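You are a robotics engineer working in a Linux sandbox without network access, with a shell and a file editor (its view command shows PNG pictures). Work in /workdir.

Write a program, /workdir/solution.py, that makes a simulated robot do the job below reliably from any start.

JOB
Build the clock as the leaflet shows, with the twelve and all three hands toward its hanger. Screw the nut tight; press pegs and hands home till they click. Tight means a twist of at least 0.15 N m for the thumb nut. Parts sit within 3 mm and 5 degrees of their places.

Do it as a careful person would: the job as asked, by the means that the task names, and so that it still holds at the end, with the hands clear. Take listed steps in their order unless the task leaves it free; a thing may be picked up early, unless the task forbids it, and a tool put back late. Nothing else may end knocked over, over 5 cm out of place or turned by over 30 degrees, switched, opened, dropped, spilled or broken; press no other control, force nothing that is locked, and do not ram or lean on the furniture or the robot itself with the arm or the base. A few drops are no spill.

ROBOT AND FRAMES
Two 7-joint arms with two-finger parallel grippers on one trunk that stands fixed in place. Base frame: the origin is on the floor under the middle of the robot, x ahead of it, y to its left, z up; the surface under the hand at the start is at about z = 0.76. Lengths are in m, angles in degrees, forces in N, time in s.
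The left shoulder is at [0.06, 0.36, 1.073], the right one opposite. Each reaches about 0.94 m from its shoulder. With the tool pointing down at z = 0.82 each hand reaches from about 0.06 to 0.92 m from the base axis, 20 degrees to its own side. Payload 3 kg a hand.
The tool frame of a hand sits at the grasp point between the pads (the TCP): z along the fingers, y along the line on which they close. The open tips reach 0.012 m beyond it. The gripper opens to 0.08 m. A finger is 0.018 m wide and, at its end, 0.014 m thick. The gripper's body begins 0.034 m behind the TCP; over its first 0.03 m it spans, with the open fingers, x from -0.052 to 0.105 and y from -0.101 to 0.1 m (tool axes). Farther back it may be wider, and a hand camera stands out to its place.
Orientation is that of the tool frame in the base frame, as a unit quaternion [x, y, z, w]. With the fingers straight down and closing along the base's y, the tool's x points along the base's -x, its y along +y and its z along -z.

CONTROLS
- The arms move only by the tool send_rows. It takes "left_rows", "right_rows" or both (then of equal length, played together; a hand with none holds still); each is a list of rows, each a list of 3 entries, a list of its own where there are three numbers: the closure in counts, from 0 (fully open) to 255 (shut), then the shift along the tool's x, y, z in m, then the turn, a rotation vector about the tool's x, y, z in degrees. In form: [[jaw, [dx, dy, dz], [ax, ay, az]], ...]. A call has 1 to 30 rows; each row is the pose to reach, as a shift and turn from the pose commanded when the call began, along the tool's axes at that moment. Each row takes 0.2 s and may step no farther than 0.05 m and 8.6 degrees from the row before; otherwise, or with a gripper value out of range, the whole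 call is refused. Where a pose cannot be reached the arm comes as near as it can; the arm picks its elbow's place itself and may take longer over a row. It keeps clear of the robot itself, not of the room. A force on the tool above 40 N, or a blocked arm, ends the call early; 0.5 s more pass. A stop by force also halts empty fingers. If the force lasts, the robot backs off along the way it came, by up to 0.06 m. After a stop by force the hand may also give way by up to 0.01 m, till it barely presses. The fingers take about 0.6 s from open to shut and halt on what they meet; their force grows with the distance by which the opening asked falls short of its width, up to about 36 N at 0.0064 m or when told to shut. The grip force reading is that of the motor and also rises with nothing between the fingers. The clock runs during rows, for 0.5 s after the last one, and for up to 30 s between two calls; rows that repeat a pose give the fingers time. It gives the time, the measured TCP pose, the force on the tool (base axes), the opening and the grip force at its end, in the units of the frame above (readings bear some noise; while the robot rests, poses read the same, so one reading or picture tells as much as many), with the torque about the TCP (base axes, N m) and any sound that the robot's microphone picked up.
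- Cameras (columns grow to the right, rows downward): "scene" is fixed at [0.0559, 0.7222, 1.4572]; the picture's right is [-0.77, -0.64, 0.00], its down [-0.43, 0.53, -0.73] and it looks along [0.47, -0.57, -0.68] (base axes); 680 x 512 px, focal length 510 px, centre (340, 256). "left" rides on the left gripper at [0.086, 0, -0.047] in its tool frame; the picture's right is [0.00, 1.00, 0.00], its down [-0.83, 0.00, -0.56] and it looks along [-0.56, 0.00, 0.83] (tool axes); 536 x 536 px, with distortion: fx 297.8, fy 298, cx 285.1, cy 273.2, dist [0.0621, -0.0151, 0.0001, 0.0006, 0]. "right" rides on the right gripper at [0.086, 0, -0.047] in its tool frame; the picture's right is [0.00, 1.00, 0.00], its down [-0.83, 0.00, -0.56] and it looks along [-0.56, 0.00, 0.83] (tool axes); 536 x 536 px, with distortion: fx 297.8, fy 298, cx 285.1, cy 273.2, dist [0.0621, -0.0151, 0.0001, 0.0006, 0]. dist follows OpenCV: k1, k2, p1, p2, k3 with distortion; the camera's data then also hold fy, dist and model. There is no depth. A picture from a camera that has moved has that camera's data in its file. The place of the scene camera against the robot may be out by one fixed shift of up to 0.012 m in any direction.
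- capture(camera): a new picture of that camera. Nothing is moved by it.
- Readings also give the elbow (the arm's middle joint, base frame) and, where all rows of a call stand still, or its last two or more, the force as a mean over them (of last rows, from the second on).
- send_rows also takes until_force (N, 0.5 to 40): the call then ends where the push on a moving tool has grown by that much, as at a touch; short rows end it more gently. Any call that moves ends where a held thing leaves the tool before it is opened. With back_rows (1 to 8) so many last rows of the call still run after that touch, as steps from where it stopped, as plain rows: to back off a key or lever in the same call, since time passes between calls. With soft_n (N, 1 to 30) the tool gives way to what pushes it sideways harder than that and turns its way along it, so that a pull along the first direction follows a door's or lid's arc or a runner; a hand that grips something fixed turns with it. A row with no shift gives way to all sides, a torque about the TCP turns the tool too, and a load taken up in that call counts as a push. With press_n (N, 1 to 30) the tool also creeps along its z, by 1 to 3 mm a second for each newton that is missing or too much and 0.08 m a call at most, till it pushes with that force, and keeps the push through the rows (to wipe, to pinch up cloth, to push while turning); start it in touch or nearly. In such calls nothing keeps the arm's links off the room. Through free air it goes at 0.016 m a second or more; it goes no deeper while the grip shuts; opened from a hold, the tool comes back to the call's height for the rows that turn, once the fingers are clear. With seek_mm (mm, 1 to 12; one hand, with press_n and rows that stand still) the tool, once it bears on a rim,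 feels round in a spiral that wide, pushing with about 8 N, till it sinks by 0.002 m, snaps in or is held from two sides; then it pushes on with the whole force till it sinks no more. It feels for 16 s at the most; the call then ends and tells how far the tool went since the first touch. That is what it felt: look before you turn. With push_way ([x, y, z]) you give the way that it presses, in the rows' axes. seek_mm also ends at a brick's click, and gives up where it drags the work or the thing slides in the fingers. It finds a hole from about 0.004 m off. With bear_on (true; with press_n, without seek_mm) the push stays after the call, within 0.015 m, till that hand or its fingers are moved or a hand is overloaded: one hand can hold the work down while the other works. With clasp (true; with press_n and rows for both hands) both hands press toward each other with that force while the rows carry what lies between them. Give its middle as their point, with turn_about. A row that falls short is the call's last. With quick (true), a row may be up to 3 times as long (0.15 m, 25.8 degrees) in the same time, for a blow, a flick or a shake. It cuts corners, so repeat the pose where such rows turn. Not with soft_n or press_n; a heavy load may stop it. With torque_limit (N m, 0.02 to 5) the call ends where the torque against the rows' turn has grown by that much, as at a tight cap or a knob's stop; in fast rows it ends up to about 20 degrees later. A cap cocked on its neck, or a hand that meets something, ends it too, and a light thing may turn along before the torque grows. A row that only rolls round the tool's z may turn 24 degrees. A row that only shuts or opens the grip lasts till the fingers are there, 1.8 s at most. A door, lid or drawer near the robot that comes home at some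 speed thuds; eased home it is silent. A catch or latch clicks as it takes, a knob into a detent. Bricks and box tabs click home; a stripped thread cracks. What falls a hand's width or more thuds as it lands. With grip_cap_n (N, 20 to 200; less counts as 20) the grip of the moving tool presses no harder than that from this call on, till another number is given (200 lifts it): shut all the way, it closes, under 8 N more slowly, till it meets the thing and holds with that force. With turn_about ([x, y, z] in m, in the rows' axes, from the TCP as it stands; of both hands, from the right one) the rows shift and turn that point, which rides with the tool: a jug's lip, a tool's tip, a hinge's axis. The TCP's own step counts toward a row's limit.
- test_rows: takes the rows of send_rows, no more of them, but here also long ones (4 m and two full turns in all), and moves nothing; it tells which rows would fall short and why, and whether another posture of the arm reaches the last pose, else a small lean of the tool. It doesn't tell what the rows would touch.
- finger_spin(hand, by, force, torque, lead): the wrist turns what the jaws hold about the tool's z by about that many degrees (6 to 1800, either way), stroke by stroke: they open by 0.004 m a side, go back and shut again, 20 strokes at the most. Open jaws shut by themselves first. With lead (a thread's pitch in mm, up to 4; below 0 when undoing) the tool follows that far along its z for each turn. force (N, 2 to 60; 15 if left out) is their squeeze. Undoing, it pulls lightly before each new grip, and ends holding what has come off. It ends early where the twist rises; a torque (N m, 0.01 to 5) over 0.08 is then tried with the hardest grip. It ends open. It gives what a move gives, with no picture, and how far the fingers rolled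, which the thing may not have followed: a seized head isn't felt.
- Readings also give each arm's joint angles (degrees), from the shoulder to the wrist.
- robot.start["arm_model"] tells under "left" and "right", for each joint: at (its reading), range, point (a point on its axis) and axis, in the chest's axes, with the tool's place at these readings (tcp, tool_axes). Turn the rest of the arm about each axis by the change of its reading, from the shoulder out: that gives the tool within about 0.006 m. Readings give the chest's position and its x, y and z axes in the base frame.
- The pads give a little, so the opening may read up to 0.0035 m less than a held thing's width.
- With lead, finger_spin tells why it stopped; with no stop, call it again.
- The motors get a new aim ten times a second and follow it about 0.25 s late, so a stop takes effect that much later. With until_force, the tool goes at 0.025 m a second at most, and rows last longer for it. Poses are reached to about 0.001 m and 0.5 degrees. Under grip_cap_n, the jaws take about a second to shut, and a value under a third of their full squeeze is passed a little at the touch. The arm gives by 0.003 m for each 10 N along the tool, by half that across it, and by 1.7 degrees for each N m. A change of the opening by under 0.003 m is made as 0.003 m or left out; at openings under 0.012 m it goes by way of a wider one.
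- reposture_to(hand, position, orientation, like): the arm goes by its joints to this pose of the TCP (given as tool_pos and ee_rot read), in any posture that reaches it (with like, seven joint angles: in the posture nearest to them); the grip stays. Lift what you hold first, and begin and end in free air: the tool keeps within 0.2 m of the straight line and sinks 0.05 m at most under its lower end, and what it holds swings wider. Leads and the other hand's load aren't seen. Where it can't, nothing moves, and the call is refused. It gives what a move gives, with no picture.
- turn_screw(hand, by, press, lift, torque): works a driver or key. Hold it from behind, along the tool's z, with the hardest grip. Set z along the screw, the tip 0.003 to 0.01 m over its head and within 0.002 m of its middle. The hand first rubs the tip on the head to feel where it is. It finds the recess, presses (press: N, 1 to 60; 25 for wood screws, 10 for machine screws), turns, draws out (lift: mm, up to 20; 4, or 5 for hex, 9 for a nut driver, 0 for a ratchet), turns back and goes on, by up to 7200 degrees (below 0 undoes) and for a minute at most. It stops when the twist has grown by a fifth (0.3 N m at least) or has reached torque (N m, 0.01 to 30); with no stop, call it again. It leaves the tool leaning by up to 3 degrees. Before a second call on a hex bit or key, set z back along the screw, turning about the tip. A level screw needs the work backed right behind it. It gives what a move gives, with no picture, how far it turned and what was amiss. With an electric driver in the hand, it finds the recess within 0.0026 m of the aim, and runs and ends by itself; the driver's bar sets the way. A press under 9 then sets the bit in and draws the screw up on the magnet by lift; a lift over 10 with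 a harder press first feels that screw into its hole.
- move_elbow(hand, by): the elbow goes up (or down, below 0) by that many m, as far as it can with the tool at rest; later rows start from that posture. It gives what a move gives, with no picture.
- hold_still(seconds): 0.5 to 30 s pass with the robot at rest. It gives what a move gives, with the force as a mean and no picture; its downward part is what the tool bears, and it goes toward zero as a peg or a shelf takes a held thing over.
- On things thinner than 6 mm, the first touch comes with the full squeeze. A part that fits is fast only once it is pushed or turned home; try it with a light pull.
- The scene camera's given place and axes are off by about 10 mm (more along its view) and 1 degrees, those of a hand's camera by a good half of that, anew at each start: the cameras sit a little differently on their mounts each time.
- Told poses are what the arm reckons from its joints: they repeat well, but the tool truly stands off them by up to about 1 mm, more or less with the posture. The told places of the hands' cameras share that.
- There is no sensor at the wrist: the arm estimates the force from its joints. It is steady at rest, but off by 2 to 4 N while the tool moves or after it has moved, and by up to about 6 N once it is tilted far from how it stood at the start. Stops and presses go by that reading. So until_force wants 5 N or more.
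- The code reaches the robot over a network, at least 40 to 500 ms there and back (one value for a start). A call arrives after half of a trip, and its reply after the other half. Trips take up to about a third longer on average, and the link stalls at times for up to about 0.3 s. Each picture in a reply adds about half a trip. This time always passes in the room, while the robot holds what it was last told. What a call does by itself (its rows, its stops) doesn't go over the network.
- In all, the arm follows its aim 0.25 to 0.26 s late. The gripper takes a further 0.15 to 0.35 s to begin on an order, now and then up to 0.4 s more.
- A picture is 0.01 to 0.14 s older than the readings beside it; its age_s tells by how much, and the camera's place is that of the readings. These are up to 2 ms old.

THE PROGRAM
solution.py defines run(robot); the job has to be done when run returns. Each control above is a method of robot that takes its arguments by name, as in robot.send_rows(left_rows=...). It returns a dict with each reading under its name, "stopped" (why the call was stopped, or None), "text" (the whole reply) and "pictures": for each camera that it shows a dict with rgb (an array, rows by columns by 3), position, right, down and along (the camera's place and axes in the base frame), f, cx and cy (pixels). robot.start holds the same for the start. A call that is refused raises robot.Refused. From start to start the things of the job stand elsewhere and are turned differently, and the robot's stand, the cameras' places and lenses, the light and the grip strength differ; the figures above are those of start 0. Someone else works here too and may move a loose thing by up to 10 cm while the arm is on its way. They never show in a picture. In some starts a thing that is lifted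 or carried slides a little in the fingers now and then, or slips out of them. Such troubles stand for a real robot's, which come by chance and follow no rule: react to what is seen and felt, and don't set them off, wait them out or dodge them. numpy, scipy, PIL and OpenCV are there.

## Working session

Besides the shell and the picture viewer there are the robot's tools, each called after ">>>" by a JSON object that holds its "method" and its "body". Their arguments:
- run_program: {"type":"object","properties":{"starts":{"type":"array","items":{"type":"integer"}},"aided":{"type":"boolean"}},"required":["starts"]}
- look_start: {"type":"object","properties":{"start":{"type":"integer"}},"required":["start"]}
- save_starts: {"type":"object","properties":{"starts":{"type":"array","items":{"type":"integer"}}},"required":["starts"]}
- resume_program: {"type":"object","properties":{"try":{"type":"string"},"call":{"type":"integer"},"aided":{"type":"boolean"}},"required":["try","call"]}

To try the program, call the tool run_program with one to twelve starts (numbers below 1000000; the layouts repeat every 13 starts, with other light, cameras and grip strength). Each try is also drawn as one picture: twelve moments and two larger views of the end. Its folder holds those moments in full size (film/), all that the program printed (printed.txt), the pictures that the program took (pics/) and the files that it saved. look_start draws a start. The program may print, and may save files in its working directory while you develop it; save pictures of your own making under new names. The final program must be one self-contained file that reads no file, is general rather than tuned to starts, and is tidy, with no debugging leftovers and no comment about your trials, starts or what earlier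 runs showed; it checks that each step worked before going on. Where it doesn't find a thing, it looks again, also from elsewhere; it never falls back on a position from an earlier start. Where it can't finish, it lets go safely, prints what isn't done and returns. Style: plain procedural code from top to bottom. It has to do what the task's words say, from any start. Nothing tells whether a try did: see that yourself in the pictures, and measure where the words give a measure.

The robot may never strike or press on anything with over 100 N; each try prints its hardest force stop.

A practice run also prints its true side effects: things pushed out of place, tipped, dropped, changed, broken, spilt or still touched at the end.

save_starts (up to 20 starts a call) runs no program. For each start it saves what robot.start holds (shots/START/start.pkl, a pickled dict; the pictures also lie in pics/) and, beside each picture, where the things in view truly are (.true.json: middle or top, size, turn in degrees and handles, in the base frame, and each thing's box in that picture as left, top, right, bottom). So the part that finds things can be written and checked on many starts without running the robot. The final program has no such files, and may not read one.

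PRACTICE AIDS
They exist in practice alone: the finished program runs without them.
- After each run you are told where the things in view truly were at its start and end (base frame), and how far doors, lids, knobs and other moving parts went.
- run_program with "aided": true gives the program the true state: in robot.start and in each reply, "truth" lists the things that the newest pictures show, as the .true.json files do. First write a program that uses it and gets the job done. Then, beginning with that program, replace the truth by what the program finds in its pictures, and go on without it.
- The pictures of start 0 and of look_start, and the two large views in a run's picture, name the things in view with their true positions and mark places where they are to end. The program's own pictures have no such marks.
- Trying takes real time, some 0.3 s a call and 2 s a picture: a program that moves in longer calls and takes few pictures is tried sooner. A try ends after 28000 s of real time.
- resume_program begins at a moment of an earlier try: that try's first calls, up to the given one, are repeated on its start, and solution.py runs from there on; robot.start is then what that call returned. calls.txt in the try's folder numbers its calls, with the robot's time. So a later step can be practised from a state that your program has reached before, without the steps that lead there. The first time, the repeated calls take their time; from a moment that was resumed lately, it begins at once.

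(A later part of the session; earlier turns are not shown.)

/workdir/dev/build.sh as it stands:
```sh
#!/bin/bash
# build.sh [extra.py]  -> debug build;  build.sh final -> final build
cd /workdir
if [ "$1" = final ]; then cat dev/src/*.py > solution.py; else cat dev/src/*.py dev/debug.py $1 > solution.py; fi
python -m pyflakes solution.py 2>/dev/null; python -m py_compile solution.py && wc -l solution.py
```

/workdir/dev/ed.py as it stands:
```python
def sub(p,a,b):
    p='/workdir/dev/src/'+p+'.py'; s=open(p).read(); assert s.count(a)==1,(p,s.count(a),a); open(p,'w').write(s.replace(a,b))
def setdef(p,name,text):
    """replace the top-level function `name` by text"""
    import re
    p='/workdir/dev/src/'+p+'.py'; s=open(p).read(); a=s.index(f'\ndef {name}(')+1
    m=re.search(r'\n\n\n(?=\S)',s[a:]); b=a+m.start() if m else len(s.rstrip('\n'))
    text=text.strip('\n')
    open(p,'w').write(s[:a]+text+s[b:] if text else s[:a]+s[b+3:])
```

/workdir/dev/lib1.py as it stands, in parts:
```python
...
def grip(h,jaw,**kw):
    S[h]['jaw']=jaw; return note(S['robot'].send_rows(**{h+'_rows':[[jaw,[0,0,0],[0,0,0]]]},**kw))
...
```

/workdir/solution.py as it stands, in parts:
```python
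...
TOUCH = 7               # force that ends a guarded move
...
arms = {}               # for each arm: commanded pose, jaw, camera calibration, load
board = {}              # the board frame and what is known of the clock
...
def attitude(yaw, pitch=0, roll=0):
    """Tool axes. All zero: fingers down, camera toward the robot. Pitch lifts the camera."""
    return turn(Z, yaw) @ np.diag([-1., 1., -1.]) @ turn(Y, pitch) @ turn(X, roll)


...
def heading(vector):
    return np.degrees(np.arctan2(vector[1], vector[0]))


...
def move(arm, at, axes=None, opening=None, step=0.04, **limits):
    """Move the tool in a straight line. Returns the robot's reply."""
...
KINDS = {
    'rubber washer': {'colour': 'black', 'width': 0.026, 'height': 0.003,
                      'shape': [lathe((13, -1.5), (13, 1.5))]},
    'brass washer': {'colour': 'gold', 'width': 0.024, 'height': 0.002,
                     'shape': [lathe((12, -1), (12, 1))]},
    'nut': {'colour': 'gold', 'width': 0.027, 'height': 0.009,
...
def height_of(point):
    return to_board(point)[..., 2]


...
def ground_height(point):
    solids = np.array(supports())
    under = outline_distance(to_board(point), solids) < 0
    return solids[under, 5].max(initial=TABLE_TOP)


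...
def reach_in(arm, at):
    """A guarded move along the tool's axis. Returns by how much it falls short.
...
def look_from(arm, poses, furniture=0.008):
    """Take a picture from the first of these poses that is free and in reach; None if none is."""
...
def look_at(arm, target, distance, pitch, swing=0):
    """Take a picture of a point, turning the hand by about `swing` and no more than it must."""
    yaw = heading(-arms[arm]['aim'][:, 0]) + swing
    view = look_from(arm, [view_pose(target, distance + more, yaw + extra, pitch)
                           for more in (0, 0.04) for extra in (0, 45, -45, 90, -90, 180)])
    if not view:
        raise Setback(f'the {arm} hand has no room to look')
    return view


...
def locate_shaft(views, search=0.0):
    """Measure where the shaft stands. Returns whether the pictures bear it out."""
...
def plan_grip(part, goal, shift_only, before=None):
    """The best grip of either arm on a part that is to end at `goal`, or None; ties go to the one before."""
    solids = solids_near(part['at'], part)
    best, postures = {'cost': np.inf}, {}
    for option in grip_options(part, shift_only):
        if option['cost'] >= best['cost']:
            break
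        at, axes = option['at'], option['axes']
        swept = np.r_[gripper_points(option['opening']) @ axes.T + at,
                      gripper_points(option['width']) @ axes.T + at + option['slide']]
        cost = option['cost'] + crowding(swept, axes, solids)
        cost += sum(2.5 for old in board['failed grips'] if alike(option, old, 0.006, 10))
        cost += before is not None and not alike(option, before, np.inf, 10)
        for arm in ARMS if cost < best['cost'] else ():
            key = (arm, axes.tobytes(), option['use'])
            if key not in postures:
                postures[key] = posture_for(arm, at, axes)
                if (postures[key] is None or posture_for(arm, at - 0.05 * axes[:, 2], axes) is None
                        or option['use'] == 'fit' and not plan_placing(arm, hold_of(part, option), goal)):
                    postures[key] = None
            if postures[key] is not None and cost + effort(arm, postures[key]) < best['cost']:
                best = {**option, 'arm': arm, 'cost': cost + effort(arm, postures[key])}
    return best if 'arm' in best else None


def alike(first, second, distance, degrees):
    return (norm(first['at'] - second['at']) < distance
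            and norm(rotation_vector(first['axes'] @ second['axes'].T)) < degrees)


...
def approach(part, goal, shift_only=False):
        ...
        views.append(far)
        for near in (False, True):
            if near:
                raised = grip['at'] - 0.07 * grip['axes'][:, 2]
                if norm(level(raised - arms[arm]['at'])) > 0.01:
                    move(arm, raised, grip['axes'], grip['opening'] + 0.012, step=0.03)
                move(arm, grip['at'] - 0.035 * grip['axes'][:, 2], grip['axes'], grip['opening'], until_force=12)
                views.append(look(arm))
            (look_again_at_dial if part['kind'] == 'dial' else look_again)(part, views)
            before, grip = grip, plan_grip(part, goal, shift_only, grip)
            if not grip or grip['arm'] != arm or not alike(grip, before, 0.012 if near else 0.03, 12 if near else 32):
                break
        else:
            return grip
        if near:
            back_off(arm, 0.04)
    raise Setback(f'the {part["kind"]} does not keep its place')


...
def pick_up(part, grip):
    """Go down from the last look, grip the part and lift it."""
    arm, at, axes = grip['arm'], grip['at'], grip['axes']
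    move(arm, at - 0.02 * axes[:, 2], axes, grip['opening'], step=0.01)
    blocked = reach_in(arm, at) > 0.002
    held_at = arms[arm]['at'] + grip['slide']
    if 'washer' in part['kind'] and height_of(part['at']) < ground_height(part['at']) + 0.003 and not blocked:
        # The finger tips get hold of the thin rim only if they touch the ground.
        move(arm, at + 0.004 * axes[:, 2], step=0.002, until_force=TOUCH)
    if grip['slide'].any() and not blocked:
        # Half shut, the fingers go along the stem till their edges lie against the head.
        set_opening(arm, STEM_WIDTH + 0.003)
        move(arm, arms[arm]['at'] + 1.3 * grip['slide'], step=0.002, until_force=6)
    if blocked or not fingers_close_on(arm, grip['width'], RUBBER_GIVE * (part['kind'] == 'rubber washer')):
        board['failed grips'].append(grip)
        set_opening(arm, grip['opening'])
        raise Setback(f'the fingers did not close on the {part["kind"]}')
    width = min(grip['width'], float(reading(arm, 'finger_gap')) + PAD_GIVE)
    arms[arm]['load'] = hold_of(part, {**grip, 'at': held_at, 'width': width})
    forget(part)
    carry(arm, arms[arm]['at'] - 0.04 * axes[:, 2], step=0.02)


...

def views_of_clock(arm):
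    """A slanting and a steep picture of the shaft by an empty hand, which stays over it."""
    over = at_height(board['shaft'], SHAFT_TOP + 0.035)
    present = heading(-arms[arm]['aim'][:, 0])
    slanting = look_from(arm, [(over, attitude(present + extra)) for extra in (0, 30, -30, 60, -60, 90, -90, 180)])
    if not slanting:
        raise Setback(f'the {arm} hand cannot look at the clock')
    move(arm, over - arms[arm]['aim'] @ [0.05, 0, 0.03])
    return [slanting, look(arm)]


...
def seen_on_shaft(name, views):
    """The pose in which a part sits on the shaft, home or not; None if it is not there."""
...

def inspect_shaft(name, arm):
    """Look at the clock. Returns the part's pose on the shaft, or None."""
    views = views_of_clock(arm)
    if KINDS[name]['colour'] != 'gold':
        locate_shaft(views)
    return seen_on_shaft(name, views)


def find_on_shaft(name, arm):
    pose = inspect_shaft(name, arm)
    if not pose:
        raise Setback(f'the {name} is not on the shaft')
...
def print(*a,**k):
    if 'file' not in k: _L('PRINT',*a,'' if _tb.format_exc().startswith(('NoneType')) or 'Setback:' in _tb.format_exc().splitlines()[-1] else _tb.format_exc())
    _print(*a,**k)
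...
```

```bash
cd /workdir; sed -n '/^\[134 /,/^\[392 /p' runs/048_start215/log.txt | grep -E "^\[|^      (nut|brass)" | grep -vE "locate_shaft|step_aside|list_parts|prior" | sed 's/^\[\([0-9]*\) [^]]*\]/\1/; s/"stopped in row.*//' | cut -c1-170; grep -n "40" runs/048_start203/log.txt | grep -i "force" | grep -v "as much as was asked" | cut -c1-300
```

```text
134 pick_up v42 0.0c right fit gap 0.0221
134 DROP brass washer mat
139 put_down v42 0.1c right None
139 attempt v42 3.5c ==== step brass washer True
139 plan_grip v42 0.5c right turn over c0.1 [45, 0, 0] b[-124.1, -202.2, 13.3] w0.027 o0.035
141 look_again v43 0.1c nut b[-124.3, -203.3, 4.5] up1.00 hd-139.3 err[-0.3, -0.9, 3.5] true yaw-164 tilt29 q0.96 n1
141 plan_grip v43 0.1c right turn over c0.1 [45, 0, 0] b[-124.3, -203.3, 17.0] w0.027 o0.035
144 look_again v44 0.4c nut b[-124.3, -203.1, 4.5] up1.00 hd59.0 err[-0.3, -0.8, 3.5] true yaw-164 tilt29 q0.94 n2
144 plan_grip v44 0.1c right turn over c0.0 [45, 0, 0] b[-124.3, -203.1, 17.0] w0.027 o0.035
147 fingers_close_on v44 0.0c False gap0.0 tips4.3 F[-0.1  0.9 -0.7]
148 PRINT Setback: the fingers did not close on the nut. 
      nut b[-107.0, -212.2, -4.5] up1.00 hd150.1 err[-0.1, 0.1, 0.5] true yaw-133 tilt0 q0.91
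      brass washer b[-95.7, -144.6, 1.0] up1.00 hd-180.0 err[0.2, -0.3, 0.0] true yaw0 tilt0 q0.92
164 plan_grip v49 0.1c right turn over c0.6 [90, 0, 0] b[-107.0, -212.2, 8.0] w0.027 o0.035
166 look_again v50 0.2c nut b[-106.5, -211.8, -4.5] up1.00 hd-103.3 err[0.4, 0.6, 0.5] true yaw-133 tilt0 q0.94 n1
166 plan_grip v50 0.1c right turn over c0.1 [90, 0, 0] b[-106.5, -211.8, 8.0] w0.027 o0.035
169 PRINT Setback: the nut is not where it was. 
      nut b[-107.0, -212.3, -4.5] up1.00 hd-180.0 err[-0.1, 0.1, 0.5] true yaw-133 tilt0 q0.92
      brass washer b[-95.8, -144.7, 1.0] up1.00 hd-180.0 err[0.1, -0.4, 0.0] true yaw0 tilt0 q0.94
183 plan_grip v56 0.1c right turn over c0.6 [90, 0, 0] b[-107.0, -212.3, 8.0] w0.027 o0.035
185 look_again v57 0.3c nut b[-106.9, -212.4, 0.5] up0.99 hd-106.3 err[0.1, -0.0, 5.5] true yaw-133 tilt0 q0.97 n1
185 plan_grip v57 0.2c right turn over c0.1 [90, 0, 0] b[-106.9, -212.4, 13.0] w0.027 o0.035
188 PRINT Setback: the nut is not where it was. 
      nut b[-107.0, -212.3, -4.5] up1.00 hd-19.0 err[-0.0, 0.1, 0.5] true yaw-133 tilt0 q0.91
      brass washer b[-95.8, -144.9, 1.0] up1.00 hd-180.0 err[0.2, -0.6, 0.0] true yaw0 tilt0 q0.95
202 plan_grip v63 0.1c right turn over c0.6 [90, 0, 0] b[-107.0, -212.3, 8.0] w0.027 o0.035
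204 look_again v64 0.2c nut b[-106.5, -212.1, -0.8] up1.00 hd-71.3 err[0.5, 0.2, 4.2] true yaw-133 tilt0 q0.96 n1
204 plan_grip v64 0.2c right turn over c0.1 [90, 0, 0] b[-106.5, -212.1, 11.7] w0.027 o0.035
207 PRINT Setback: the nut is not where it was. 
      nut b[-107.0, -212.2, -4.5] up1.00 hd-180.0 err[-0.1, 0.1, 0.5] true yaw-133 tilt0 q0.91
      brass washer b[-95.8, -144.7, 1.0] up1.00 hd-104.1 err[0.2, -0.4, 0.0] true yaw0 tilt0 q0.94
221 plan_grip v70 0.1c right turn over c0.6 [90, 0, 0] b[-107.0, -212.2, 8.0] w0.027 o0.035
223 look_again v71 0.2c nut b[-106.8, -211.6, -4.5] up1.00 hd-180.0 err[0.1, 0.8, 0.5] true yaw-133 tilt0 q0.93 n1
223 plan_grip v71 0.1c right turn over c0.1 [90, 0, 0] b[-106.8, -211.6, 8.0] w0.027 o0.035
226 PRINT Setback: the nut is not where it was. 
226 attempt v72 70.3c ==== flip_nut nut False
      nut b[-107.0, -212.2, -4.5] up1.00 hd-180.0 err[-0.1, 0.2, 0.5] true yaw-133 tilt0 q0.91
      nut b[-95.7, -145.0, 4.5] up1.00 hd132.1 err[11.3, 67.4, 9.5] true yaw-133 tilt0 q0.77
242 seen_on_shaft v79 0.1c None
246 seen_on_shaft v81 0.0c None
246 plan_grip v81 2.8c right fit c0.4 [60, 0, 0] b[-95.7, -145.0, 13.5] w0.027 o0.035
248 look_again v82 0.1c brass washer b[-95.6, -144.7, 1.0] up1.00 hd39.5 err[0.4, -0.4, 0.0] true yaw0 tilt0 q0.98 n1
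248 plan_grip v82 0.8c right fit c1.2 [60, 0, 0] b[-95.6, -144.7, 12.8] w0.024 o0.032
251 look_again v83 0.4c brass washer b[-95.5, -144.8, 1.0] up1.00 hd52.5 err[0.4, -0.5, 0.0] true yaw0 tilt0 q0.98 n2
251 plan_grip v83 0.8c right fit c1.2 [60, 0, 0] b[-95.5, -144.8, 12.8] w0.024 o0.032
254     send_rows right {'until_force': 7} [0.5343, -0.2697, 0.7816] F [-0.3, 0.0, -0.6] gap 0.0321 [
255 fingers_close_on v83 0.0c True gap0.0219 tips0.5 F[-0.3  0.2 -0.6]
256 pick_up v83 0.0c right fit gap 0.0219
260 see_load v84 0.0c right hold[-0.3, 0.1, 10.6] ax[-0.02  0.   -1.  ] brass washer b[-61.5, 224.6, 109.3] up1.00 hd-36.8 err[-0.6, -0.1, 1.3] true yaw74 tilt0
265     send_rows right {'until_force': 6} [0.5694, 0.1016, 0.8397] F [-0.2, 0.4, -0.8] gap 0.0216 [
274 seen_on_shaft v87 0.0c brass washer b[-60.0, 224.4, 49.9] up1.00 hd-12.9 err[-0.1, -0.2, 1.9] true yaw69 tilt0
274 plan_grip v87 0.3c right fit c0.3 [90, 0, 0] b[-107.0, -212.2, 4.5] w0.027 o0.035
276 look_again v88 0.2c nut b[-106.7, -212.0, -4.5] up1.00 hd87.3 err[0.3, 0.3, 0.5] true yaw-133 tilt0 q0.95 n1
276 plan_grip v88 0.2c right fit c0.1 [90, 0, 0] b[-106.7, -212.0, 4.5] w0.027 o0.035
279 PRINT Setback: the nut is not where it was. 
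      nut b[-107.2, -212.3, -4.5] up1.00 hd-180.0 err[-0.2, 0.0, 0.5] true yaw-133 tilt0 q0.91
297 seen_on_shaft v96 0.0c None
301 seen_on_shaft v98 0.0c brass washer b[-60.6, 224.6, 50.2] up1.00 hd29.8 err[-0.7, -0.1, 2.2] true yaw69 tilt0
305 seen_on_shaft v100 0.0c brass washer b[-60.7, 224.6, 50.1] up1.00 hd26.5 err[-0.8, -0.1, 2.1] true yaw69 tilt0
305 plan_grip v100 0.2c right fit c0.4 [-90, 0, 0] b[-107.2, -212.3, 4.5] w0.027 o0.035
307 look_again v101 0.2c nut b[-106.4, -212.4, -4.5] up1.00 hd-180.0 err[0.6, -0.1, 0.5] true yaw-133 tilt0 q0.97 n1
307 plan_grip v101 0.3c right fit c0.1 [-90, 0, 0] b[-106.4, -212.4, 4.5] w0.027 o0.035
310 look_again v102 0.6c nut b[-106.4, -212.5, -4.5] up1.00 hd-94.2 err[0.5, -0.1, 0.5] true yaw-133 tilt0 q0.96 n2
310 plan_grip v102 0.3c right fit c0.0 [-90, 0, 0] b[-106.4, -212.5, 4.5] w0.027 o0.035
313 fingers_close_on v102 0.0c True gap0.0257 tips-7.7 F[-0.3 -0.5  0.8]
314 pick_up v102 0.0c right fit gap 0.0257
317 see_load v103 0.0c right hold[-0.4, -0.0, 7.8] ax[-0.02  0.   -1.  ] nut b[-61.0, 224.5, 109.6] up1.00 hd-95.6 err[-0.0, -0.2, 0.6] true yaw47 tilt0
322     send_rows right {'until_force': 6} [0.57, 0.1002, 0.8385] F [-1.1, -0.4, 0.2] gap 0.0254 [
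324     send_rows right {'until_force': 6} [0.5699, 0.0993, 0.8386] F [-1.4, 0.1, -1.4] gap 0.0254 [
326     send_rows right {'until_force': 6} [0.5699, 0.1009, 0.8385] F [-1.0, -0.5, -0.2] gap 0.0254 [
328     send_rows right {'until_force': 6} [0.5709, 0.1002, 0.8387] F [-2.0, 0.9, -0.2] gap 0.0254 [
330     send_rows right {'until_force': 6} [0.5694, 0.1007, 0.8385] F [-1.1, 0.5, 0.7] gap 0.0254 [
331     send_rows right {'until_force': 6} [0.5695, 0.1007, 0.8385] F [-1.2, 0.6, 0.6] gap 0.0254 [
333     send_rows right {'until_force': 6} [0.5695, 0.0997, 0.8386] F [-1.3, 1.4, 0.2] gap 0.0254 [
335     send_rows right {'until_force': 6} [0.5696, 0.1008, 0.8386] F [-0.7, 0.1, 0.6] gap 0.0254 [
337     send_rows right {'until_force': 6} [0.5698, 0.101, 0.8384] F [-1.2, 1.5, -0.1] gap 0.0254 [
339     send_rows right {'until_force': 6} [0.5694, 0.101, 0.8384] F [-0.5, 0.6, 0.1] gap 0.0254 [
342     send_rows right {'until_force': 6} [0.569, 0.1003, 0.8384] F [-0.4, 1.1, -0.8] gap 0.0254 [
344     send_rows right {'until_force': 6} [0.5693, 0.101, 0.8385] F [-0.9, -0.6, -1.4] gap 0.0254 [
346     send_rows right {'until_force': 6} [0.5699, 0.1008, 0.8386] F [-1.8, -0.7, -1.4] gap 0.0254 [
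348     send_rows right {'until_force': 6} [0.5693, 0.101, 0.8385] F [-0.2, -0.5, -0.8] gap 0.0254 [
348 PRINT Setback: the nut does not go down the shaft. 
353     send_rows right {'until_force': 7} [0.491, 0.2101, 0.785] F [-0.4, 0.8, 1.5] gap 0.0254 [
355 put_down v104 0.1c right None
      nut b[-140.0, 334.6, 4.5] up1.00 hd-175.0 err[-1.0, -0.1, 0.5] true yaw46 tilt0 q0.95
372 seen_on_shaft v111 0.0c None
376 seen_on_shaft v113 0.0c brass washer b[-61.0, 224.9, 49.0] up1.00 hd31.7 err[-0.0, 0.2, 1.0] true yaw68 tilt0
380 seen_on_shaft v115 0.0c brass washer b[-61.2, 225.0, 49.1] up1.00 hd27.5 err[-0.2, 0.4, 1.1] true yaw68 tilt0
380 plan_grip v115 1.9c left fit c0.5 [-90, 0, 0] b[-140.0, 334.6, 13.5] w0.027 o0.035
383 look_again v116 0.1c nut b[-139.4, 334.3, 4.5] up1.00 hd59.2 err[-0.5, -0.4, 0.5] true yaw46 tilt0 q0.97 n1
383 plan_grip v116 1.3c left fit c0.1 [-90, 0, 0] b[-139.4, 334.3, 13.5] w0.027 o0.035
386 look_again v117 0.3c nut b[-139.5, 334.4, 4.5] up1.00 hd85.2 err[-0.5, -0.2, 0.5] true yaw46 tilt0 q0.97 n2
386 plan_grip v117 1.3c left fit c0.0 [-90, 0, 0] b[-139.5, 334.4, 13.5] w0.027 o0.035
389 fingers_close_on v117 0.0c True gap0.0257 tips1.5 F[-2.8  0.5 -0.3]
390 pick_up v117 0.0c left fit gap 0.0257
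393 see_load v118 0.0c left hold[0.2, 0.0, 11.7] ax[-0.01 -0.   -1.  ] nut b[-60.2, 224.3, 105.1] up1.00 hd120.4 err[-0.3, 0.6, 2.1] true yaw60 tilt0
398     send_rows left {'until_force': 6} [0.5693, 0.1002, 0.8405] F [-2.6, 0.2, -0.3] gap 0.0254 [
398   before h59.8
399     send_rows left {'until_force': 6} [0.5693, 0.1002, 0.8405] F [-2.5, 0.0, -0.5] gap 0.0254 [
399 rests_on_thread v119 0.0c True h59.8 tcp71.5
399 STUB spin [0]
405 seen_on_shaft v121 0.0c nut b[-60.7, 224.2, 61.1] up1.00 hd108.9 err[0.3, -0.4, 3.1] true yaw60 tilt0
407 locate_hanger v122 0.0c True 0.06
407 measure_clock v122 0.2c dial b[-61.7, 224.1, 42.8] up1.00 hd-0.6 err[0.3, -0.5, 0.8] true yaw-1 tilt0 hanger0.1 shaft[0.5683 0.0995 0.769 ]
407 attempt v122 45.9c ==== <lambda> nut True
409 attempt v122 0.1c ==== draw_back None True
84:[112 256s 499w]     send_rows right {'until_force': 7} [0.7023, -0.0773, 0.7824] F [-1.4, -0.3, 1.0] gap 0.0344 ['stopped in row 5 (right hand): the force on the tool passed its limit at 40 N (the readings are from after the stop); the commanded pose is now the measured one']
```

```bash
cd /workdir; sed -n '/^\[315 /,/^\[345 /p' runs/048_start204/log.txt | grep -E "^\[|^      (nut|brass)" | grep -vE "locate_shaft|step_aside|list_parts|prior" | sed 's/^\[\([0-9]*\) [^]]*\]/\1/; s/"stopped in row.*//' | cut -c1-170; sed -n '/^\[373 /,$p' runs/048_start204/log.txt | grep -E "^\[" | grep -vE "locate_shaft|step_aside|list_parts|prior" | sed 's/^\[\([0-9]*\) [^]]*\]/\1/; s/"stopped in row.*//' | cut -c1-190
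```

```text
315 hand_over v82 0.7c left right
321 put_down v82 0.2c right None
321 plan_grip v82 0.3c right turn over c0.1 [90, 0, 0] b[-95.0, -145.0, 17.0] w0.027 o0.035
323 look_again v83 0.1c nut b[-95.7, -145.0, 4.5] up1.00 hd100.2 err[0.5, -0.1, 0.5] true yaw139 tilt0 q0.95 n1
323 plan_grip v83 0.9c right fit c0.1 [90, 0, 0] b[-95.7, -145.0, 13.5] w0.027 o0.035
326 PRINT Setback: the nut is not where it was. 
      nut b[-96.2, -144.8, 4.5] up1.00 hd147.2 err[-0.1, 0.1, 0.5] true yaw139 tilt0 q0.92
346 seen_on_shaft v91 0.0c None
350 seen_on_shaft v93 0.0c brass washer b[-57.9, 224.3, 49.7] up1.00 hd7.8 err[0.3, 0.2, 1.7] true yaw-65 tilt0
354 seen_on_shaft v95 0.0c brass washer b[-58.1, 224.3, 49.9] up1.00 hd-3.0 err[0.1, 0.2, 1.9] true yaw-65 tilt0
354 plan_grip v95 2.9c right fit c0.4 [45, 0, 0] b[-96.2, -144.8, 13.5] w0.027 o0.035
356 look_again v96 0.1c nut b[-95.8, -144.8, 4.5] up1.00 hd-122.6 err[0.4, 0.1, 0.5] true yaw139 tilt0 q0.95 n1
356 plan_grip v96 0.5c right fit c0.1 [45, 0, 0] b[-95.8, -144.8, 13.5] w0.027 o0.035
359 look_again v97 0.3c nut b[-95.8, -144.8, 4.5] up1.00 hd38.4 err[0.4, 0.1, 0.5] true yaw139 tilt0 q0.95 n2
359 plan_grip v97 0.6c right fit c0.0 [45, 0, 0] b[-95.8, -144.8, 13.5] w0.027 o0.035
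362 fingers_close_on v97 0.0c True gap0.0261 tips0.8 F[ 0.1 -0.8  1.9]
363 pick_up v97 0.0c right fit gap 0.0261
367 see_load v98 0.0c right hold[-0.4, 0.1, 7.4] ax[-0.01  0.   -1.  ] nut b[-57.2, 224.6, 109.5] up1.00 hd-86.1 err[0.1, 0.4, 1.5] true yaw-176 tilt0
372     send_rows right {'until_force': 6} [0.5731, 0.0993, 0.8352] F [-0.1, -0.4, 1.4] gap 0.0261 [
372   before h58.8
373     send_rows right {'until_force': 6} [0.5731, 0.0993, 0.8352] F [0.4, -0.6, 1.2] gap 0.0261 [
373 rests_on_thread v99 0.0c True h58.8 tcp66.2
373 STUB spin [0]
379 seen_on_shaft v101 0.0c nut b[-57.5, 225.6, 50.4] up1.00 hd-90.5 err[-0.3, 0.5, -7.6] true yaw-176 tilt0
381 locate_hanger v102 0.0c True -0.04
381 measure_clock v102 0.2c dial b[-57.5, 224.9, 42.9] up1.00 hd-24.5 err[-0.3, -0.3, 0.9] true yaw-24 tilt0 hanger-0.0 shaft[0.5727 0.0997 0.769 ]
385 seen_on_shaft v104 0.0c nut b[-57.4, 225.5, 51.8] up1.00 hd-66.7 err[-0.2, 0.3, -6.2] true yaw-176 tilt0
391     finger_spin right {} [0.5729, 0.099, 0.8328] F [0.9, -1.4, 0.6] gap 0.0409 ['fingers rolled: -180.0', 'strokes: 3']
391 spin_nut v105 0.1c 
395 locate_hanger v106 0.0c True 0.22
395 measure_clock v106 0.2c dial b[-57.4, 224.8, 42.9] up1.00 hd-24.1 err[-0.2, -0.3, 0.9] true yaw-24 tilt0 hanger0.2 shaft[0.5728 0.0997 0.769 ]
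401 fingers_close_on v107 0.0c True gap0.0412 tips41.7 F[ 0.  -0.1  1.2]
404 turn_to_hanger v107 0.2c right None
404 PRINT Setback: the dial turned with the nut. 
420 seen_on_shaft v114 0.0c nut b[-57.1, 224.4, 60.3] up1.00 hd138.0 err[0.1, 0.2, 2.3] true yaw-172 tilt0
424 seen_on_shaft v116 0.0c nut b[-57.4, 224.3, 60.5] up1.00 hd147.6 err[-0.2, 0.2, 2.5] true yaw-172 tilt0
429 STUB spin [0]
435 seen_on_shaft v119 0.0c nut b[-57.4, 224.3, 60.5] up1.00 hd151.3 err[-0.1, 0.1, 2.5] true yaw-172 tilt0
437 locate_hanger v120 0.0c True 0.46
437 measure_clock v120 0.2c dial b[-58.2, 225.1, 42.2] up1.00 hd0.5 err[0.0, -0.0, 0.2] true yaw0 tilt0 hanger0.5 shaft[0.572 0.1   0.769]
437 attempt v120 83.5c ==== <lambda> nut True
439 attempt v120 0.1c ==== draw_back None True
373     send_rows right {'until_force': 6} [0.5731, 0.0993, 0.8352] F [0.4, -0.6, 1.2] gap 0.0261 [
373 rests_on_thread v99 0.0c True h58.8 tcp66.2
373 STUB spin [0]
379 seen_on_shaft v101 0.0c nut b[-57.5, 225.6, 50.4] up1.00 hd-90.5 err[-0.3, 0.5, -7.6] true yaw-176 tilt0
381 locate_hanger v102 0.0c True -0.04
381 measure_clock v102 0.2c dial b[-57.5, 224.9, 42.9] up1.00 hd-24.5 err[-0.3, -0.3, 0.9] true yaw-24 tilt0 hanger-0.0 shaft[0.5727 0.0997 0.769 ]
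385 seen_on_shaft v104 0.0c nut b[-57.4, 225.5, 51.8] up1.00 hd-66.7 err[-0.2, 0.3, -6.2] true yaw-176 tilt0
391     finger_spin right {} [0.5729, 0.099, 0.8328] F [0.9, -1.4, 0.6] gap 0.0409 ['fingers rolled: -180.0', 'strokes: 3']
391 spin_nut v105 0.1c 
395 locate_hanger v106 0.0c True 0.22
395 measure_clock v106 0.2c dial b[-57.4, 224.8, 42.9] up1.00 hd-24.1 err[-0.2, -0.3, 0.9] true yaw-24 tilt0 hanger0.2 shaft[0.5728 0.0997 0.769 ]
401 fingers_close_on v107 0.0c True gap0.0412 tips41.7 F[ 0.  -0.1  1.2]
404 turn_to_hanger v107 0.2c right None
404 PRINT Setback: the dial turned with the nut. 
420 seen_on_shaft v114 0.0c nut b[-57.1, 224.4, 60.3] up1.00 hd138.0 err[0.1, 0.2, 2.3] true yaw-172 tilt0
424 seen_on_shaft v116 0.0c nut b[-57.4, 224.3, 60.5] up1.00 hd147.6 err[-0.2, 0.2, 2.5] true yaw-172 tilt0
429 STUB spin [0]
435 seen_on_shaft v119 0.0c nut b[-57.4, 224.3, 60.5] up1.00 hd151.3 err[-0.1, 0.1, 2.5] true yaw-172 tilt0
437 locate_hanger v120 0.0c True 0.46
437 measure_clock v120 0.2c dial b[-58.2, 225.1, 42.2] up1.00 hd0.5 err[0.0, -0.0, 0.2] true yaw0 tilt0 hanger0.5 shaft[0.572 0.1   0.769]
437 attempt v120 83.5c ==== <lambda> nut True
439 attempt v120 0.1c ==== draw_back None True
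```

```bash
cd /workdir; python dev/v.py 048_start215 50 51 102; cp /tmp/o.png /tmp/o1.png; python dev/v.py 048_start204 83 84 100; python -c "
import cv2,numpy as np
cv2.imwrite('/tmp/o.png',cv2.resize(np.vstack([cv2.imread('/tmp/o1.png'),cv2.imread('/tmp/o.png')]),None,fx=0.7,fy=0.7,interpolation=cv2.INTER_AREA))"; sed -n '/^def colour_mask/,/^def [a-z_]*(/p;/^def fill_holes/,/^def [a-z_]*(/p' dev/src/b_camera.py; sed -n '/^def find_parts/,/^def look_over/p;/^def sightings_in/,/^def could/p' dev/src/e_find.py
```

```text
def colour_mask(colours, seen, colour, step):
    """How much each sample looks like a part of this colour, from 0 to 1."""
    light, redness, yellowness = tints(colours)
    if colour == 'gold':
        mask = ramp(yellowness - np.abs(redness), 0.1, 0.42) * ramp(colours[..., 0] - colours[..., 2], 12, 28)
    elif colour == 'red':
        mask = ramp(redness - 1.5 * np.abs(yellowness), 0.17, 0.5)
    elif colour == 'blue':
        mask = ramp(-yellowness, 0.25, 0.55)
    elif colour == 'not white':
        # The white may lie in shadow, so an edge is judged against the light beside it.
        blue = colours[..., 2] / np.percentile(colours[..., 2][seen], 85)
        core = ((blue < 0.3) | (np.maximum(redness, yellowness) > 0.45)).astype(np.uint8)
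        core = cv2.morphologyEx(core, cv2.MORPH_OPEN, disc(0.0012 / step))
        beside = np.maximum(cv2.dilate(blue, disc(0.0012 / step)), 0.42)
        mask = np.where(cv2.dilate(core, disc(0.0006 / step)), ramp(blue / beside, 0.95, 0.3), 0)
        mask = np.maximum(mask, cv2.erode(core, disc(0.0006 / step)))
    else:
        # Shadows are dark too, but they keep the mat's green.
        size = 2 * int(0.017 / step) + 1
        shade = cv2.morphologyEx(light, cv2.MORPH_CLOSE, np.ones((size, size), np.uint8)) - light
        not_green = cv2.GaussianBlur(np.clip(redness - yellowness, -0.1, 0.15), (0, 0), 1)
        mask = (ramp(shade * (1 + 4 * not_green), 0.5, 1) * ramp(redness + yellowness, 0.4, 0.25)
                * ramp(-yellowness, 0.45, 0.3))
    mask = (mask * seen).astype(np.float32)
    if colour != 'black':
        # A glint has no colour, but lies between coloured sides.
        bridged = cv2.morphologyEx(mask, cv2.MORPH_CLOSE, disc(0.0025 / step))
        mask = np.where(colours.max(-1) > 215, bridged, mask)
    return mask


def fill_holes(mask):
def fill_holes(mask):
    solid = mask > 0.5
    return np.where(ndimage.binary_erosion(ndimage.binary_fill_holes(solid), iterations=2), 1, mask)


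def blobs(mask, points, smallest, largest, step):
def sightings_in(view, colour, centre, half):
    """Places where a patch of this colour is thick enough for a head or a hub, with its size."""
    step = 0.001
    points = plane_points(at_height(centre, 0.005), board['axes'], half, step)
    eye = camera_pose(view)[0]
    mask = fill_holes(colour_mask(*sample(view, points), colour, step)) > 0.5
    if colour == 'gold':
        mask &= ~on_hanger(eye, points)
    depth = cv2.distanceTransform(mask.astype(np.uint8), cv2.DIST_L2, 5) * step
    peaks = (depth > 0.0036) & (depth < 0.022) & (depth >= cv2.dilate(depth, disc(6)) - 0.0003)
    labels, count = ndimage.label(peaks, np.ones((3, 3)))
    middles = np.round(ndimage.center_of_mass(peaks, labels, range(1, count + 1))).astype(int)
    return [(depth[row, column], come_to_ground(eye, points[row, column])) for row, column in middles]


def could_be_loose(spot):
def find_parts(views, colours, centre, half):
    """All loose parts of these colours that the views show in a stretch of the table."""
    found = []
    for colour in colours:
        sightings = [each for view in views for each in sightings_in(view, colour, centre, half)]
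        tried, same_colour = [], []
        for _, spot in sorted(sightings, key=lambda sighting: -sighting[0]):
            fresh = all(norm(spot - other) > 0.006 for other in tried) and not covered_by_part(spot, same_colour)
            if fresh and could_be_loose(spot):
                tried.append(spot)
                part = identify(views, colour, spot)
                if part and could_be_loose(part['at']) and not covered_by_part(part['at'], same_colour):
                    same_colour.append(part)
        found += same_colour
    return found


def look_over(closely=False):
```

View /tmp/o.png

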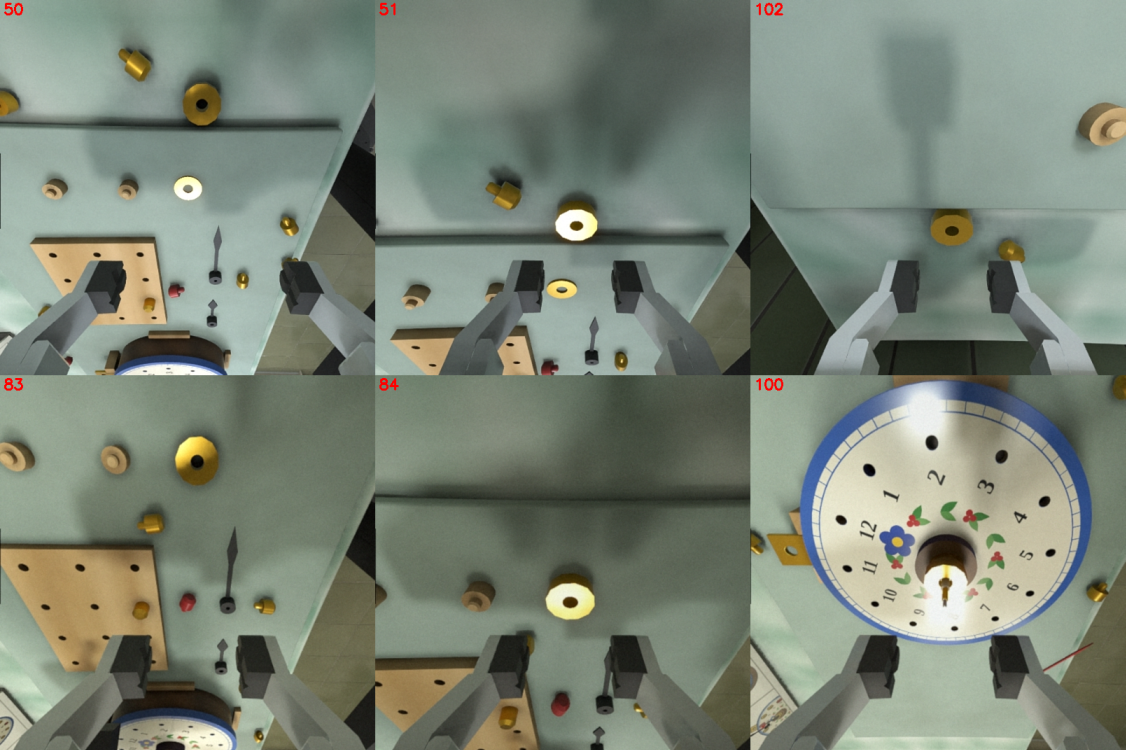

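```bash
cd /workdir/dev; python - <<'E'
from ed import *
sub('f_grip','''            (look_again_at_dial if part['kind'] == 'dial' else look_again)(part, views)
''','''            try:
                (look_again_at_dial if part['kind'] == 'dial' else look_again)(part, views)
            except Setback:
                # Glare may hide the part from this side, so the next grip is to come from another.
                board['failed grips'].append(grip)
                raise
''')
sub('f_grip','''        cost += sum(2.5 for old in board['failed grips'] if alike(option, old, 0.006, 10))
''','''        cost += sum(1 + 1.5 * alike(option, old, 0.006, 10)
                    for old in board['failed grips'] if alike(option, old, 0.006, 50))
''')
sub('f_grip','''    blocked = reach_in(arm, at) > 0.002
    held_at = arms[arm]['at'] + grip['slide']
    if 'washer' in part['kind'] and height_of(part['at']) < ground_height(part['at']) + 0.003 and not blocked:
        # The finger tips get hold of the thin rim only if they touch the ground.
        move(arm, at + 0.004 * axes[:, 2], step=0.002, until_force=TOUCH)
''','''    lies_low = 'washer' in part['kind'] and height_of(part['at']) < ground_height(part['at']) + 0.003
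    blocked = reach_in(arm, at - 0.003 * lies_low * axes[:, 2]) > 0.002
    if lies_low and not blocked:
        # For a good hold on the thin rim, the finger tips feel their way down to the ground.
        move(arm, at + 0.004 * axes[:, 2], step=0.002, until_force=TOUCH)
    held_at = arms[arm]['at'] + grip['slide']
''')
sub('g_steps','''def views_of_clock(arm):''','''def views_of_clock(arm, swing=0):''')
sub('g_steps','''    present = heading(-arms[arm]['aim'][:, 0])
    slanting = look_from(arm, [(over, attitude(present + extra)) for extra''','''    yaw = heading(-arms[arm]['aim'][:, 0]) + swing
    slanting = look_from(arm, [(over, attitude(yaw + extra)) for extra''')
setdef('g_steps','inspect_shaft','''def inspect_shaft(name, arm):
    """Look at the clock, from a second side in case of glare. Returns the part's pose on the shaft, or None."""
    for swing in (0, 75):
        views = views_of_clock(arm, swing)
        if KINDS[name]['colour'] != 'gold':
            locate_shaft(views)
        pose = seen_on_shaft(name, views)
        if pose:
            return pose
    return None
''')
E
cd ..; dev/build.sh final; awk 'length>120' solution.py; cat > /tmp/chk.py <<'E'
import ast,builtins,sys
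t=ast.parse(open('/workdir/solution.py').read())
top=set(dir(builtins))
for n in t.body:
    if isinstance(n,(ast.FunctionDef,ast.ClassDef)): top.add(n.name)
    elif isinstance(n,(ast.Import,ast.ImportFrom)): top|={a.asname or a.name for a in n.names}
    else: top|={x.id for x in ast.walk(n) if isinstance(x,ast.Name) and isinstance(x.ctx,ast.Store)}
used={x.id for x in ast.walk(t) if isinstance(x,ast.Name) and isinstance(x.ctx,ast.Load)}
print('unused top',sorted(top-used-set(dir(builtins))))
for f in t.body:
    if isinstance(f,ast.FunctionDef):
        loc={x.id for x in ast.walk(f) if isinstance(x,ast.Name) and isinstance(x.ctx,ast.Store)}
        args={a.arg for x in ast.walk(f) if isinstance(x,ast.arguments) for a in x.args+x.kwonlyargs+[y for y in (x.vararg,x.kwarg) if y]}
        other={x.name for x in ast.walk(f) if isinstance(x,(ast.FunctionDef,ast.ExceptHandler)) and x.name}
        ld={x.id for x in ast.walk(f) if isinstance(x,ast.Name) and isinstance(x.ctx,ast.Load)}
        if ld-loc-args-other-top: print('undefined',f.name,ld-loc-args-other-top)
        if loc-ld-{'_'}: print('unused',f.name,loc-ld-{'_'})
E
python /tmp/chk.py; diff dev/solution_046.py solution.py
```

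```text
2477 solution.py
unused top ['MOVEMENT_TOP', 'run']
875,878c875,878
< def look_at(arm, target, distance, pitch):
<     """Take a picture of a point, turning the hand no more than it must."""
<     present = heading(-arms[arm]['aim'][:, 0])
<     view = look_from(arm, [view_pose(target, distance + more, present + extra, pitch)
---
> def look_at(arm, target, distance, pitch, swing=0):
>     """Take a picture of a point, turning the hand by about `swing` and no more than it must."""
>     yaw = heading(-arms[arm]['aim'][:, 0]) + swing
>     view = look_from(arm, [view_pose(target, distance + more, yaw + extra, pitch)
1338a1339
> PAD_GIVE, RUBBER_GIVE = 0.004, 0.007
1346c1347
<     name, axis = part['kind'], part['axes'][:, 2]
---
>     name, axis = part['kind'], part['axes'][:, 2] * (-1 if part.get('upside down') else 1)
1358c1359
<         if name in POINTERS and axis[2] < 0 and count % 3 == 0:
---
>         if axis[2] < 0 and (name == 'nut' or name in POINTERS and count % 3 == 0):
1466c1467,1468
<         cost += sum(2.5 for old in board['failed grips'] if alike(option, old, 0.006, 10))
---
>         cost += sum(1 + 1.5 * alike(option, old, 0.006, 10)
>                     for old in board['failed grips'] if alike(option, old, 0.006, 50))
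1585c1587,1592
<             (look_again_at_dial if part['kind'] == 'dial' else look_again)(part, views)
---
>             try:
>                 (look_again_at_dial if part['kind'] == 'dial' else look_again)(part, views)
>             except Setback:
>                 # Glare may hide the part from this side, so the next grip is to come from another.
>                 board['failed grips'].append(grip)
>                 raise
1596c1603
< def fingers_close_on(arm, width):
---
> def fingers_close_on(arm, width, squash=0):
1598c1605
<     return abs(set_opening(arm, 0) + 0.0012 - width) < 0.0028
---
>     return -PAD_GIVE - squash < set_opening(arm, 0) - width < 0.0016
1605c1612,1616
<     blocked = reach_in(arm, at) > 0.002
---
>     lies_low = 'washer' in part['kind'] and height_of(part['at']) < ground_height(part['at']) + 0.003
>     blocked = reach_in(arm, at - 0.003 * lies_low * axes[:, 2]) > 0.002
>     if lies_low and not blocked:
>         # For a good hold on the thin rim, the finger tips feel their way down to the ground.
>         move(arm, at + 0.004 * axes[:, 2], step=0.002, until_force=TOUCH)
1611c1622
<     if blocked or not fingers_close_on(arm, grip['width']):
---
>     if blocked or not fingers_close_on(arm, grip['width'], RUBBER_GIVE * (part['kind'] == 'rubber washer')):
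1615c1626,1627
<     arms[arm]['load'] = hold_of(part, {**grip, 'at': held_at})
---
>     width = min(grip['width'], float(reading(arm, 'finger_gap')) + PAD_GIVE)
>     arms[arm]['load'] = hold_of(part, {**grip, 'at': held_at, 'width': width})
1910c1922
< def views_of_clock(arm):
---
> def views_of_clock(arm, swing=0):
1913,1914c1925,1926
<     present = heading(-arms[arm]['aim'][:, 0])
<     slanting = look_from(arm, [(over, attitude(present + extra)) for extra in (0, 30, -30, 60, -60, 90, -90, 180)])
---
>     yaw = heading(-arms[arm]['aim'][:, 0]) + swing
>     slanting = look_from(arm, [(over, attitude(yaw + extra)) for extra in (0, 30, -30, 60, -60, 90, -90, 180)])
2039,2043c2051,2059
<     """Look at the clock. Returns the part's pose on the shaft, or None."""
<     views = views_of_clock(arm)
<     if KINDS[name]['colour'] != 'gold':
<         locate_shaft(views)
<     return seen_on_shaft(name, views)
---
>     """Look at the clock, from a second side in case of glare. Returns the part's pose on the shaft, or None."""
>     for swing in (0, 75):
>         views = views_of_clock(arm, swing)
>         if KINDS[name]['colour'] != 'gold':
>             locate_shaft(views)
>         pose = seen_on_shaft(name, views)
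>         if pose:
>             return pose
>     return None
2147,2148c2163,2164
< def close_on_nut(arm, depth):
<     """Bring the open fingers round the nut, with its middle this far beyond the TCP."""
---
> def close_on_nut(arm):
>     """Bring the open fingers round the nut on the shaft."""
2151,2153c2167,2168
<     at = at_height(board['shaft'], SEATS['nut'] if seen < THREAD_TOP + 0.002 else THREAD_TOP + 0.0045)
<     close_on_shaft(arm, at + depth * Z, 0.036, range(0, 360, 15))
<     return at
---
>     height = SEATS['nut'] if seen < THREAD_TOP + 0.002 else THREAD_TOP + 0.0045
>     close_on_shaft(arm, at_height(board['shaft'], height + NUT_DEPTH), 0.036, range(0, 360, 15))
2156,2162c2171,2179
< def turn_nut_over(arm):
<     """Lift a nut that does not bite off the shaft and lay it down the other way up."""
<     nut, width = {'kind': 'nut', 'at': close_on_nut(arm, HALF_GRIP), 'axes': np.eye(3)}, KINDS['nut']['width']
<     if not fingers_close_on(arm, width):
<         raise Setback('the fingers did not close on the nut')
<     arms[arm]['load'] = hold_of(nut, {'at': arms[arm]['at'], 'axes': arms[arm]['aim'], 'width': width})
<     if carry(arm, at_height(arms[arm]['at'], SHAFT_TOP + 0.045), step=0.005, until_force=5)['stopped']:
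---
> def take_nut_off(arm):
>     """Lift a nut that does not bite off the shaft and lay it down, to be turned over."""
>     if not arms[arm]['load']:
>         width = KINDS['nut']['width']
>         if not fingers_close_on(arm, width):
>             raise Setback('the fingers did not close on the nut')
>         nut = {'kind': 'nut', 'at': at_height(board['shaft'], SEATS['nut']), 'axes': np.eye(3)}
>         arms[arm]['load'] = hold_of(nut, {'at': arms[arm]['at'], 'axes': arms[arm]['aim'], 'width': width})
>     if carry(arm, at_height(arms[arm]['at'], SHAFT_TOP + 0.045), step=0.005, until_force=6)['stopped']:
2165c2182,2184
<     put_down(hand_over(arm))
---
>     put_down(arm)
>     # Both faces look alike, so the pictures cannot tell this.
>     parts[-1].update({'upside down': True, 'looks': 1})
2169,2171c2188,2190
<     """Look at the dial and the hanger together. Returns the dial's pose."""
<     for distance, pitch in ((0.23, 25), (0.2, 10)):
<         view = look_at(arm, board['face'] + 0.03 * board['hanger'], distance, pitch)
---
>     """Look at the dial and the hanger together, from other sides if there is glare. Returns the dial's pose."""
>     for distance, pitch, swing in ((0.23, 25, 0), (0.2, 10, 0), (0.23, 25, 70), (0.23, 25, 70)):
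>         view = look_at(arm, board['face'] + 0.03 * board['hanger'], distance, pitch, swing)
2181,2189c2200,2223
< def screw_nut(name, again):
<     arm = bring_to_shaft(name, THREAD_TOP - 0.001, again)
<     if not arms[arm]['load']:
<         close_on_nut(arm, NUT_DEPTH)
<     arms[arm]['load'] = None
<     tight = spin_tight(arm)
<     leave_shaft(arm)
<     if not tight:
<         turn_nut_over(arm)
---
> def rests_on_thread(arm):
>     """Feel whether the thread stops the held nut, as it does only if that is the right way up."""
>     carry(arm, arms[arm]['at'] + (SEATS['nut'] + 0.0015 - load_height(arm)) * Z, step=0.002, until_force=6)
>     adopt_pose(arm)
>     return load_height(arm) > SEATS['nut'] + 0.003
> 
> 
> def tighten_nut(again):
>     """Thread the nut on, unless it is there, and spin it tight."""
>     arm = board['last arm']
>     if again and inspect_shaft('nut', arm):
>         close_on_nut(arm)
>     else:
>         if again:
>             # The washer may have come off along with the nut.
>             board['fitted'].pop('brass washer', None)
>             fit_washer('brass washer', again)
>         arm = bring_to_shaft('nut', THREAD_TOP - 0.001, False)
>         if not rests_on_thread(arm):
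>             take_nut_off(arm)
>             raise Setback('the nut is upside down')
>         arms[arm]['load'] = None
>     if not spin_tight(arm):
>         take_nut_off(arm)
2191c2225,2232
<     pose = find_on_shaft(name, arm)
---
>     leave_shaft(arm)
>     board['fitted']['nut'] = find_on_shaft('nut', arm)
> 
> 
> def screw_nut(name, again):
>     if name not in board['fitted']:
>         tighten_nut(again)
>     arm = board['last arm']
2193c2234,2235
<         close_on_nut(arm, NUT_DEPTH)
---
>         close_on_nut(arm)
>         del board['fitted'][name]
2198d2239
<     board['fitted'][name] = pose
```

```bash
cd /workdir; grep -n "MOVEMENT_TOP" -r dev/src solution.py; cat dev/build.sh; ls dev/src; wc -l solution.py
```

```text
dev/src/d_room.py:8:HANGER_TOP, MOVEMENT_TOP, DIAL_HUB_TOP, THREAD_TOP, SHAFT_TOP = 0.026, 0.026, 0.047, 0.059, 0.083
solution.py:512:HANGER_TOP, MOVEMENT_TOP, DIAL_HUB_TOP, THREAD_TOP, SHAFT_TOP = 0.026, 0.026, 0.047, 0.059, 0.083
#!/bin/bash
# build.sh [extra.py]  -> debug build;  build.sh final -> final build
cd /workdir
if [ "$1" = final ]; then cat dev/src/*.py > solution.py; else cat dev/src/*.py dev/debug.py $1 > solution.py; fi
python -m pyflakes solution.py 2>/dev/null; python -m py_compile solution.py && wc -l solution.py
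a_base.py
b_camera.py
c_shapes.py
d_room.py
e_find.py
f_grip.py
g_steps.py
2477 solution.py
```

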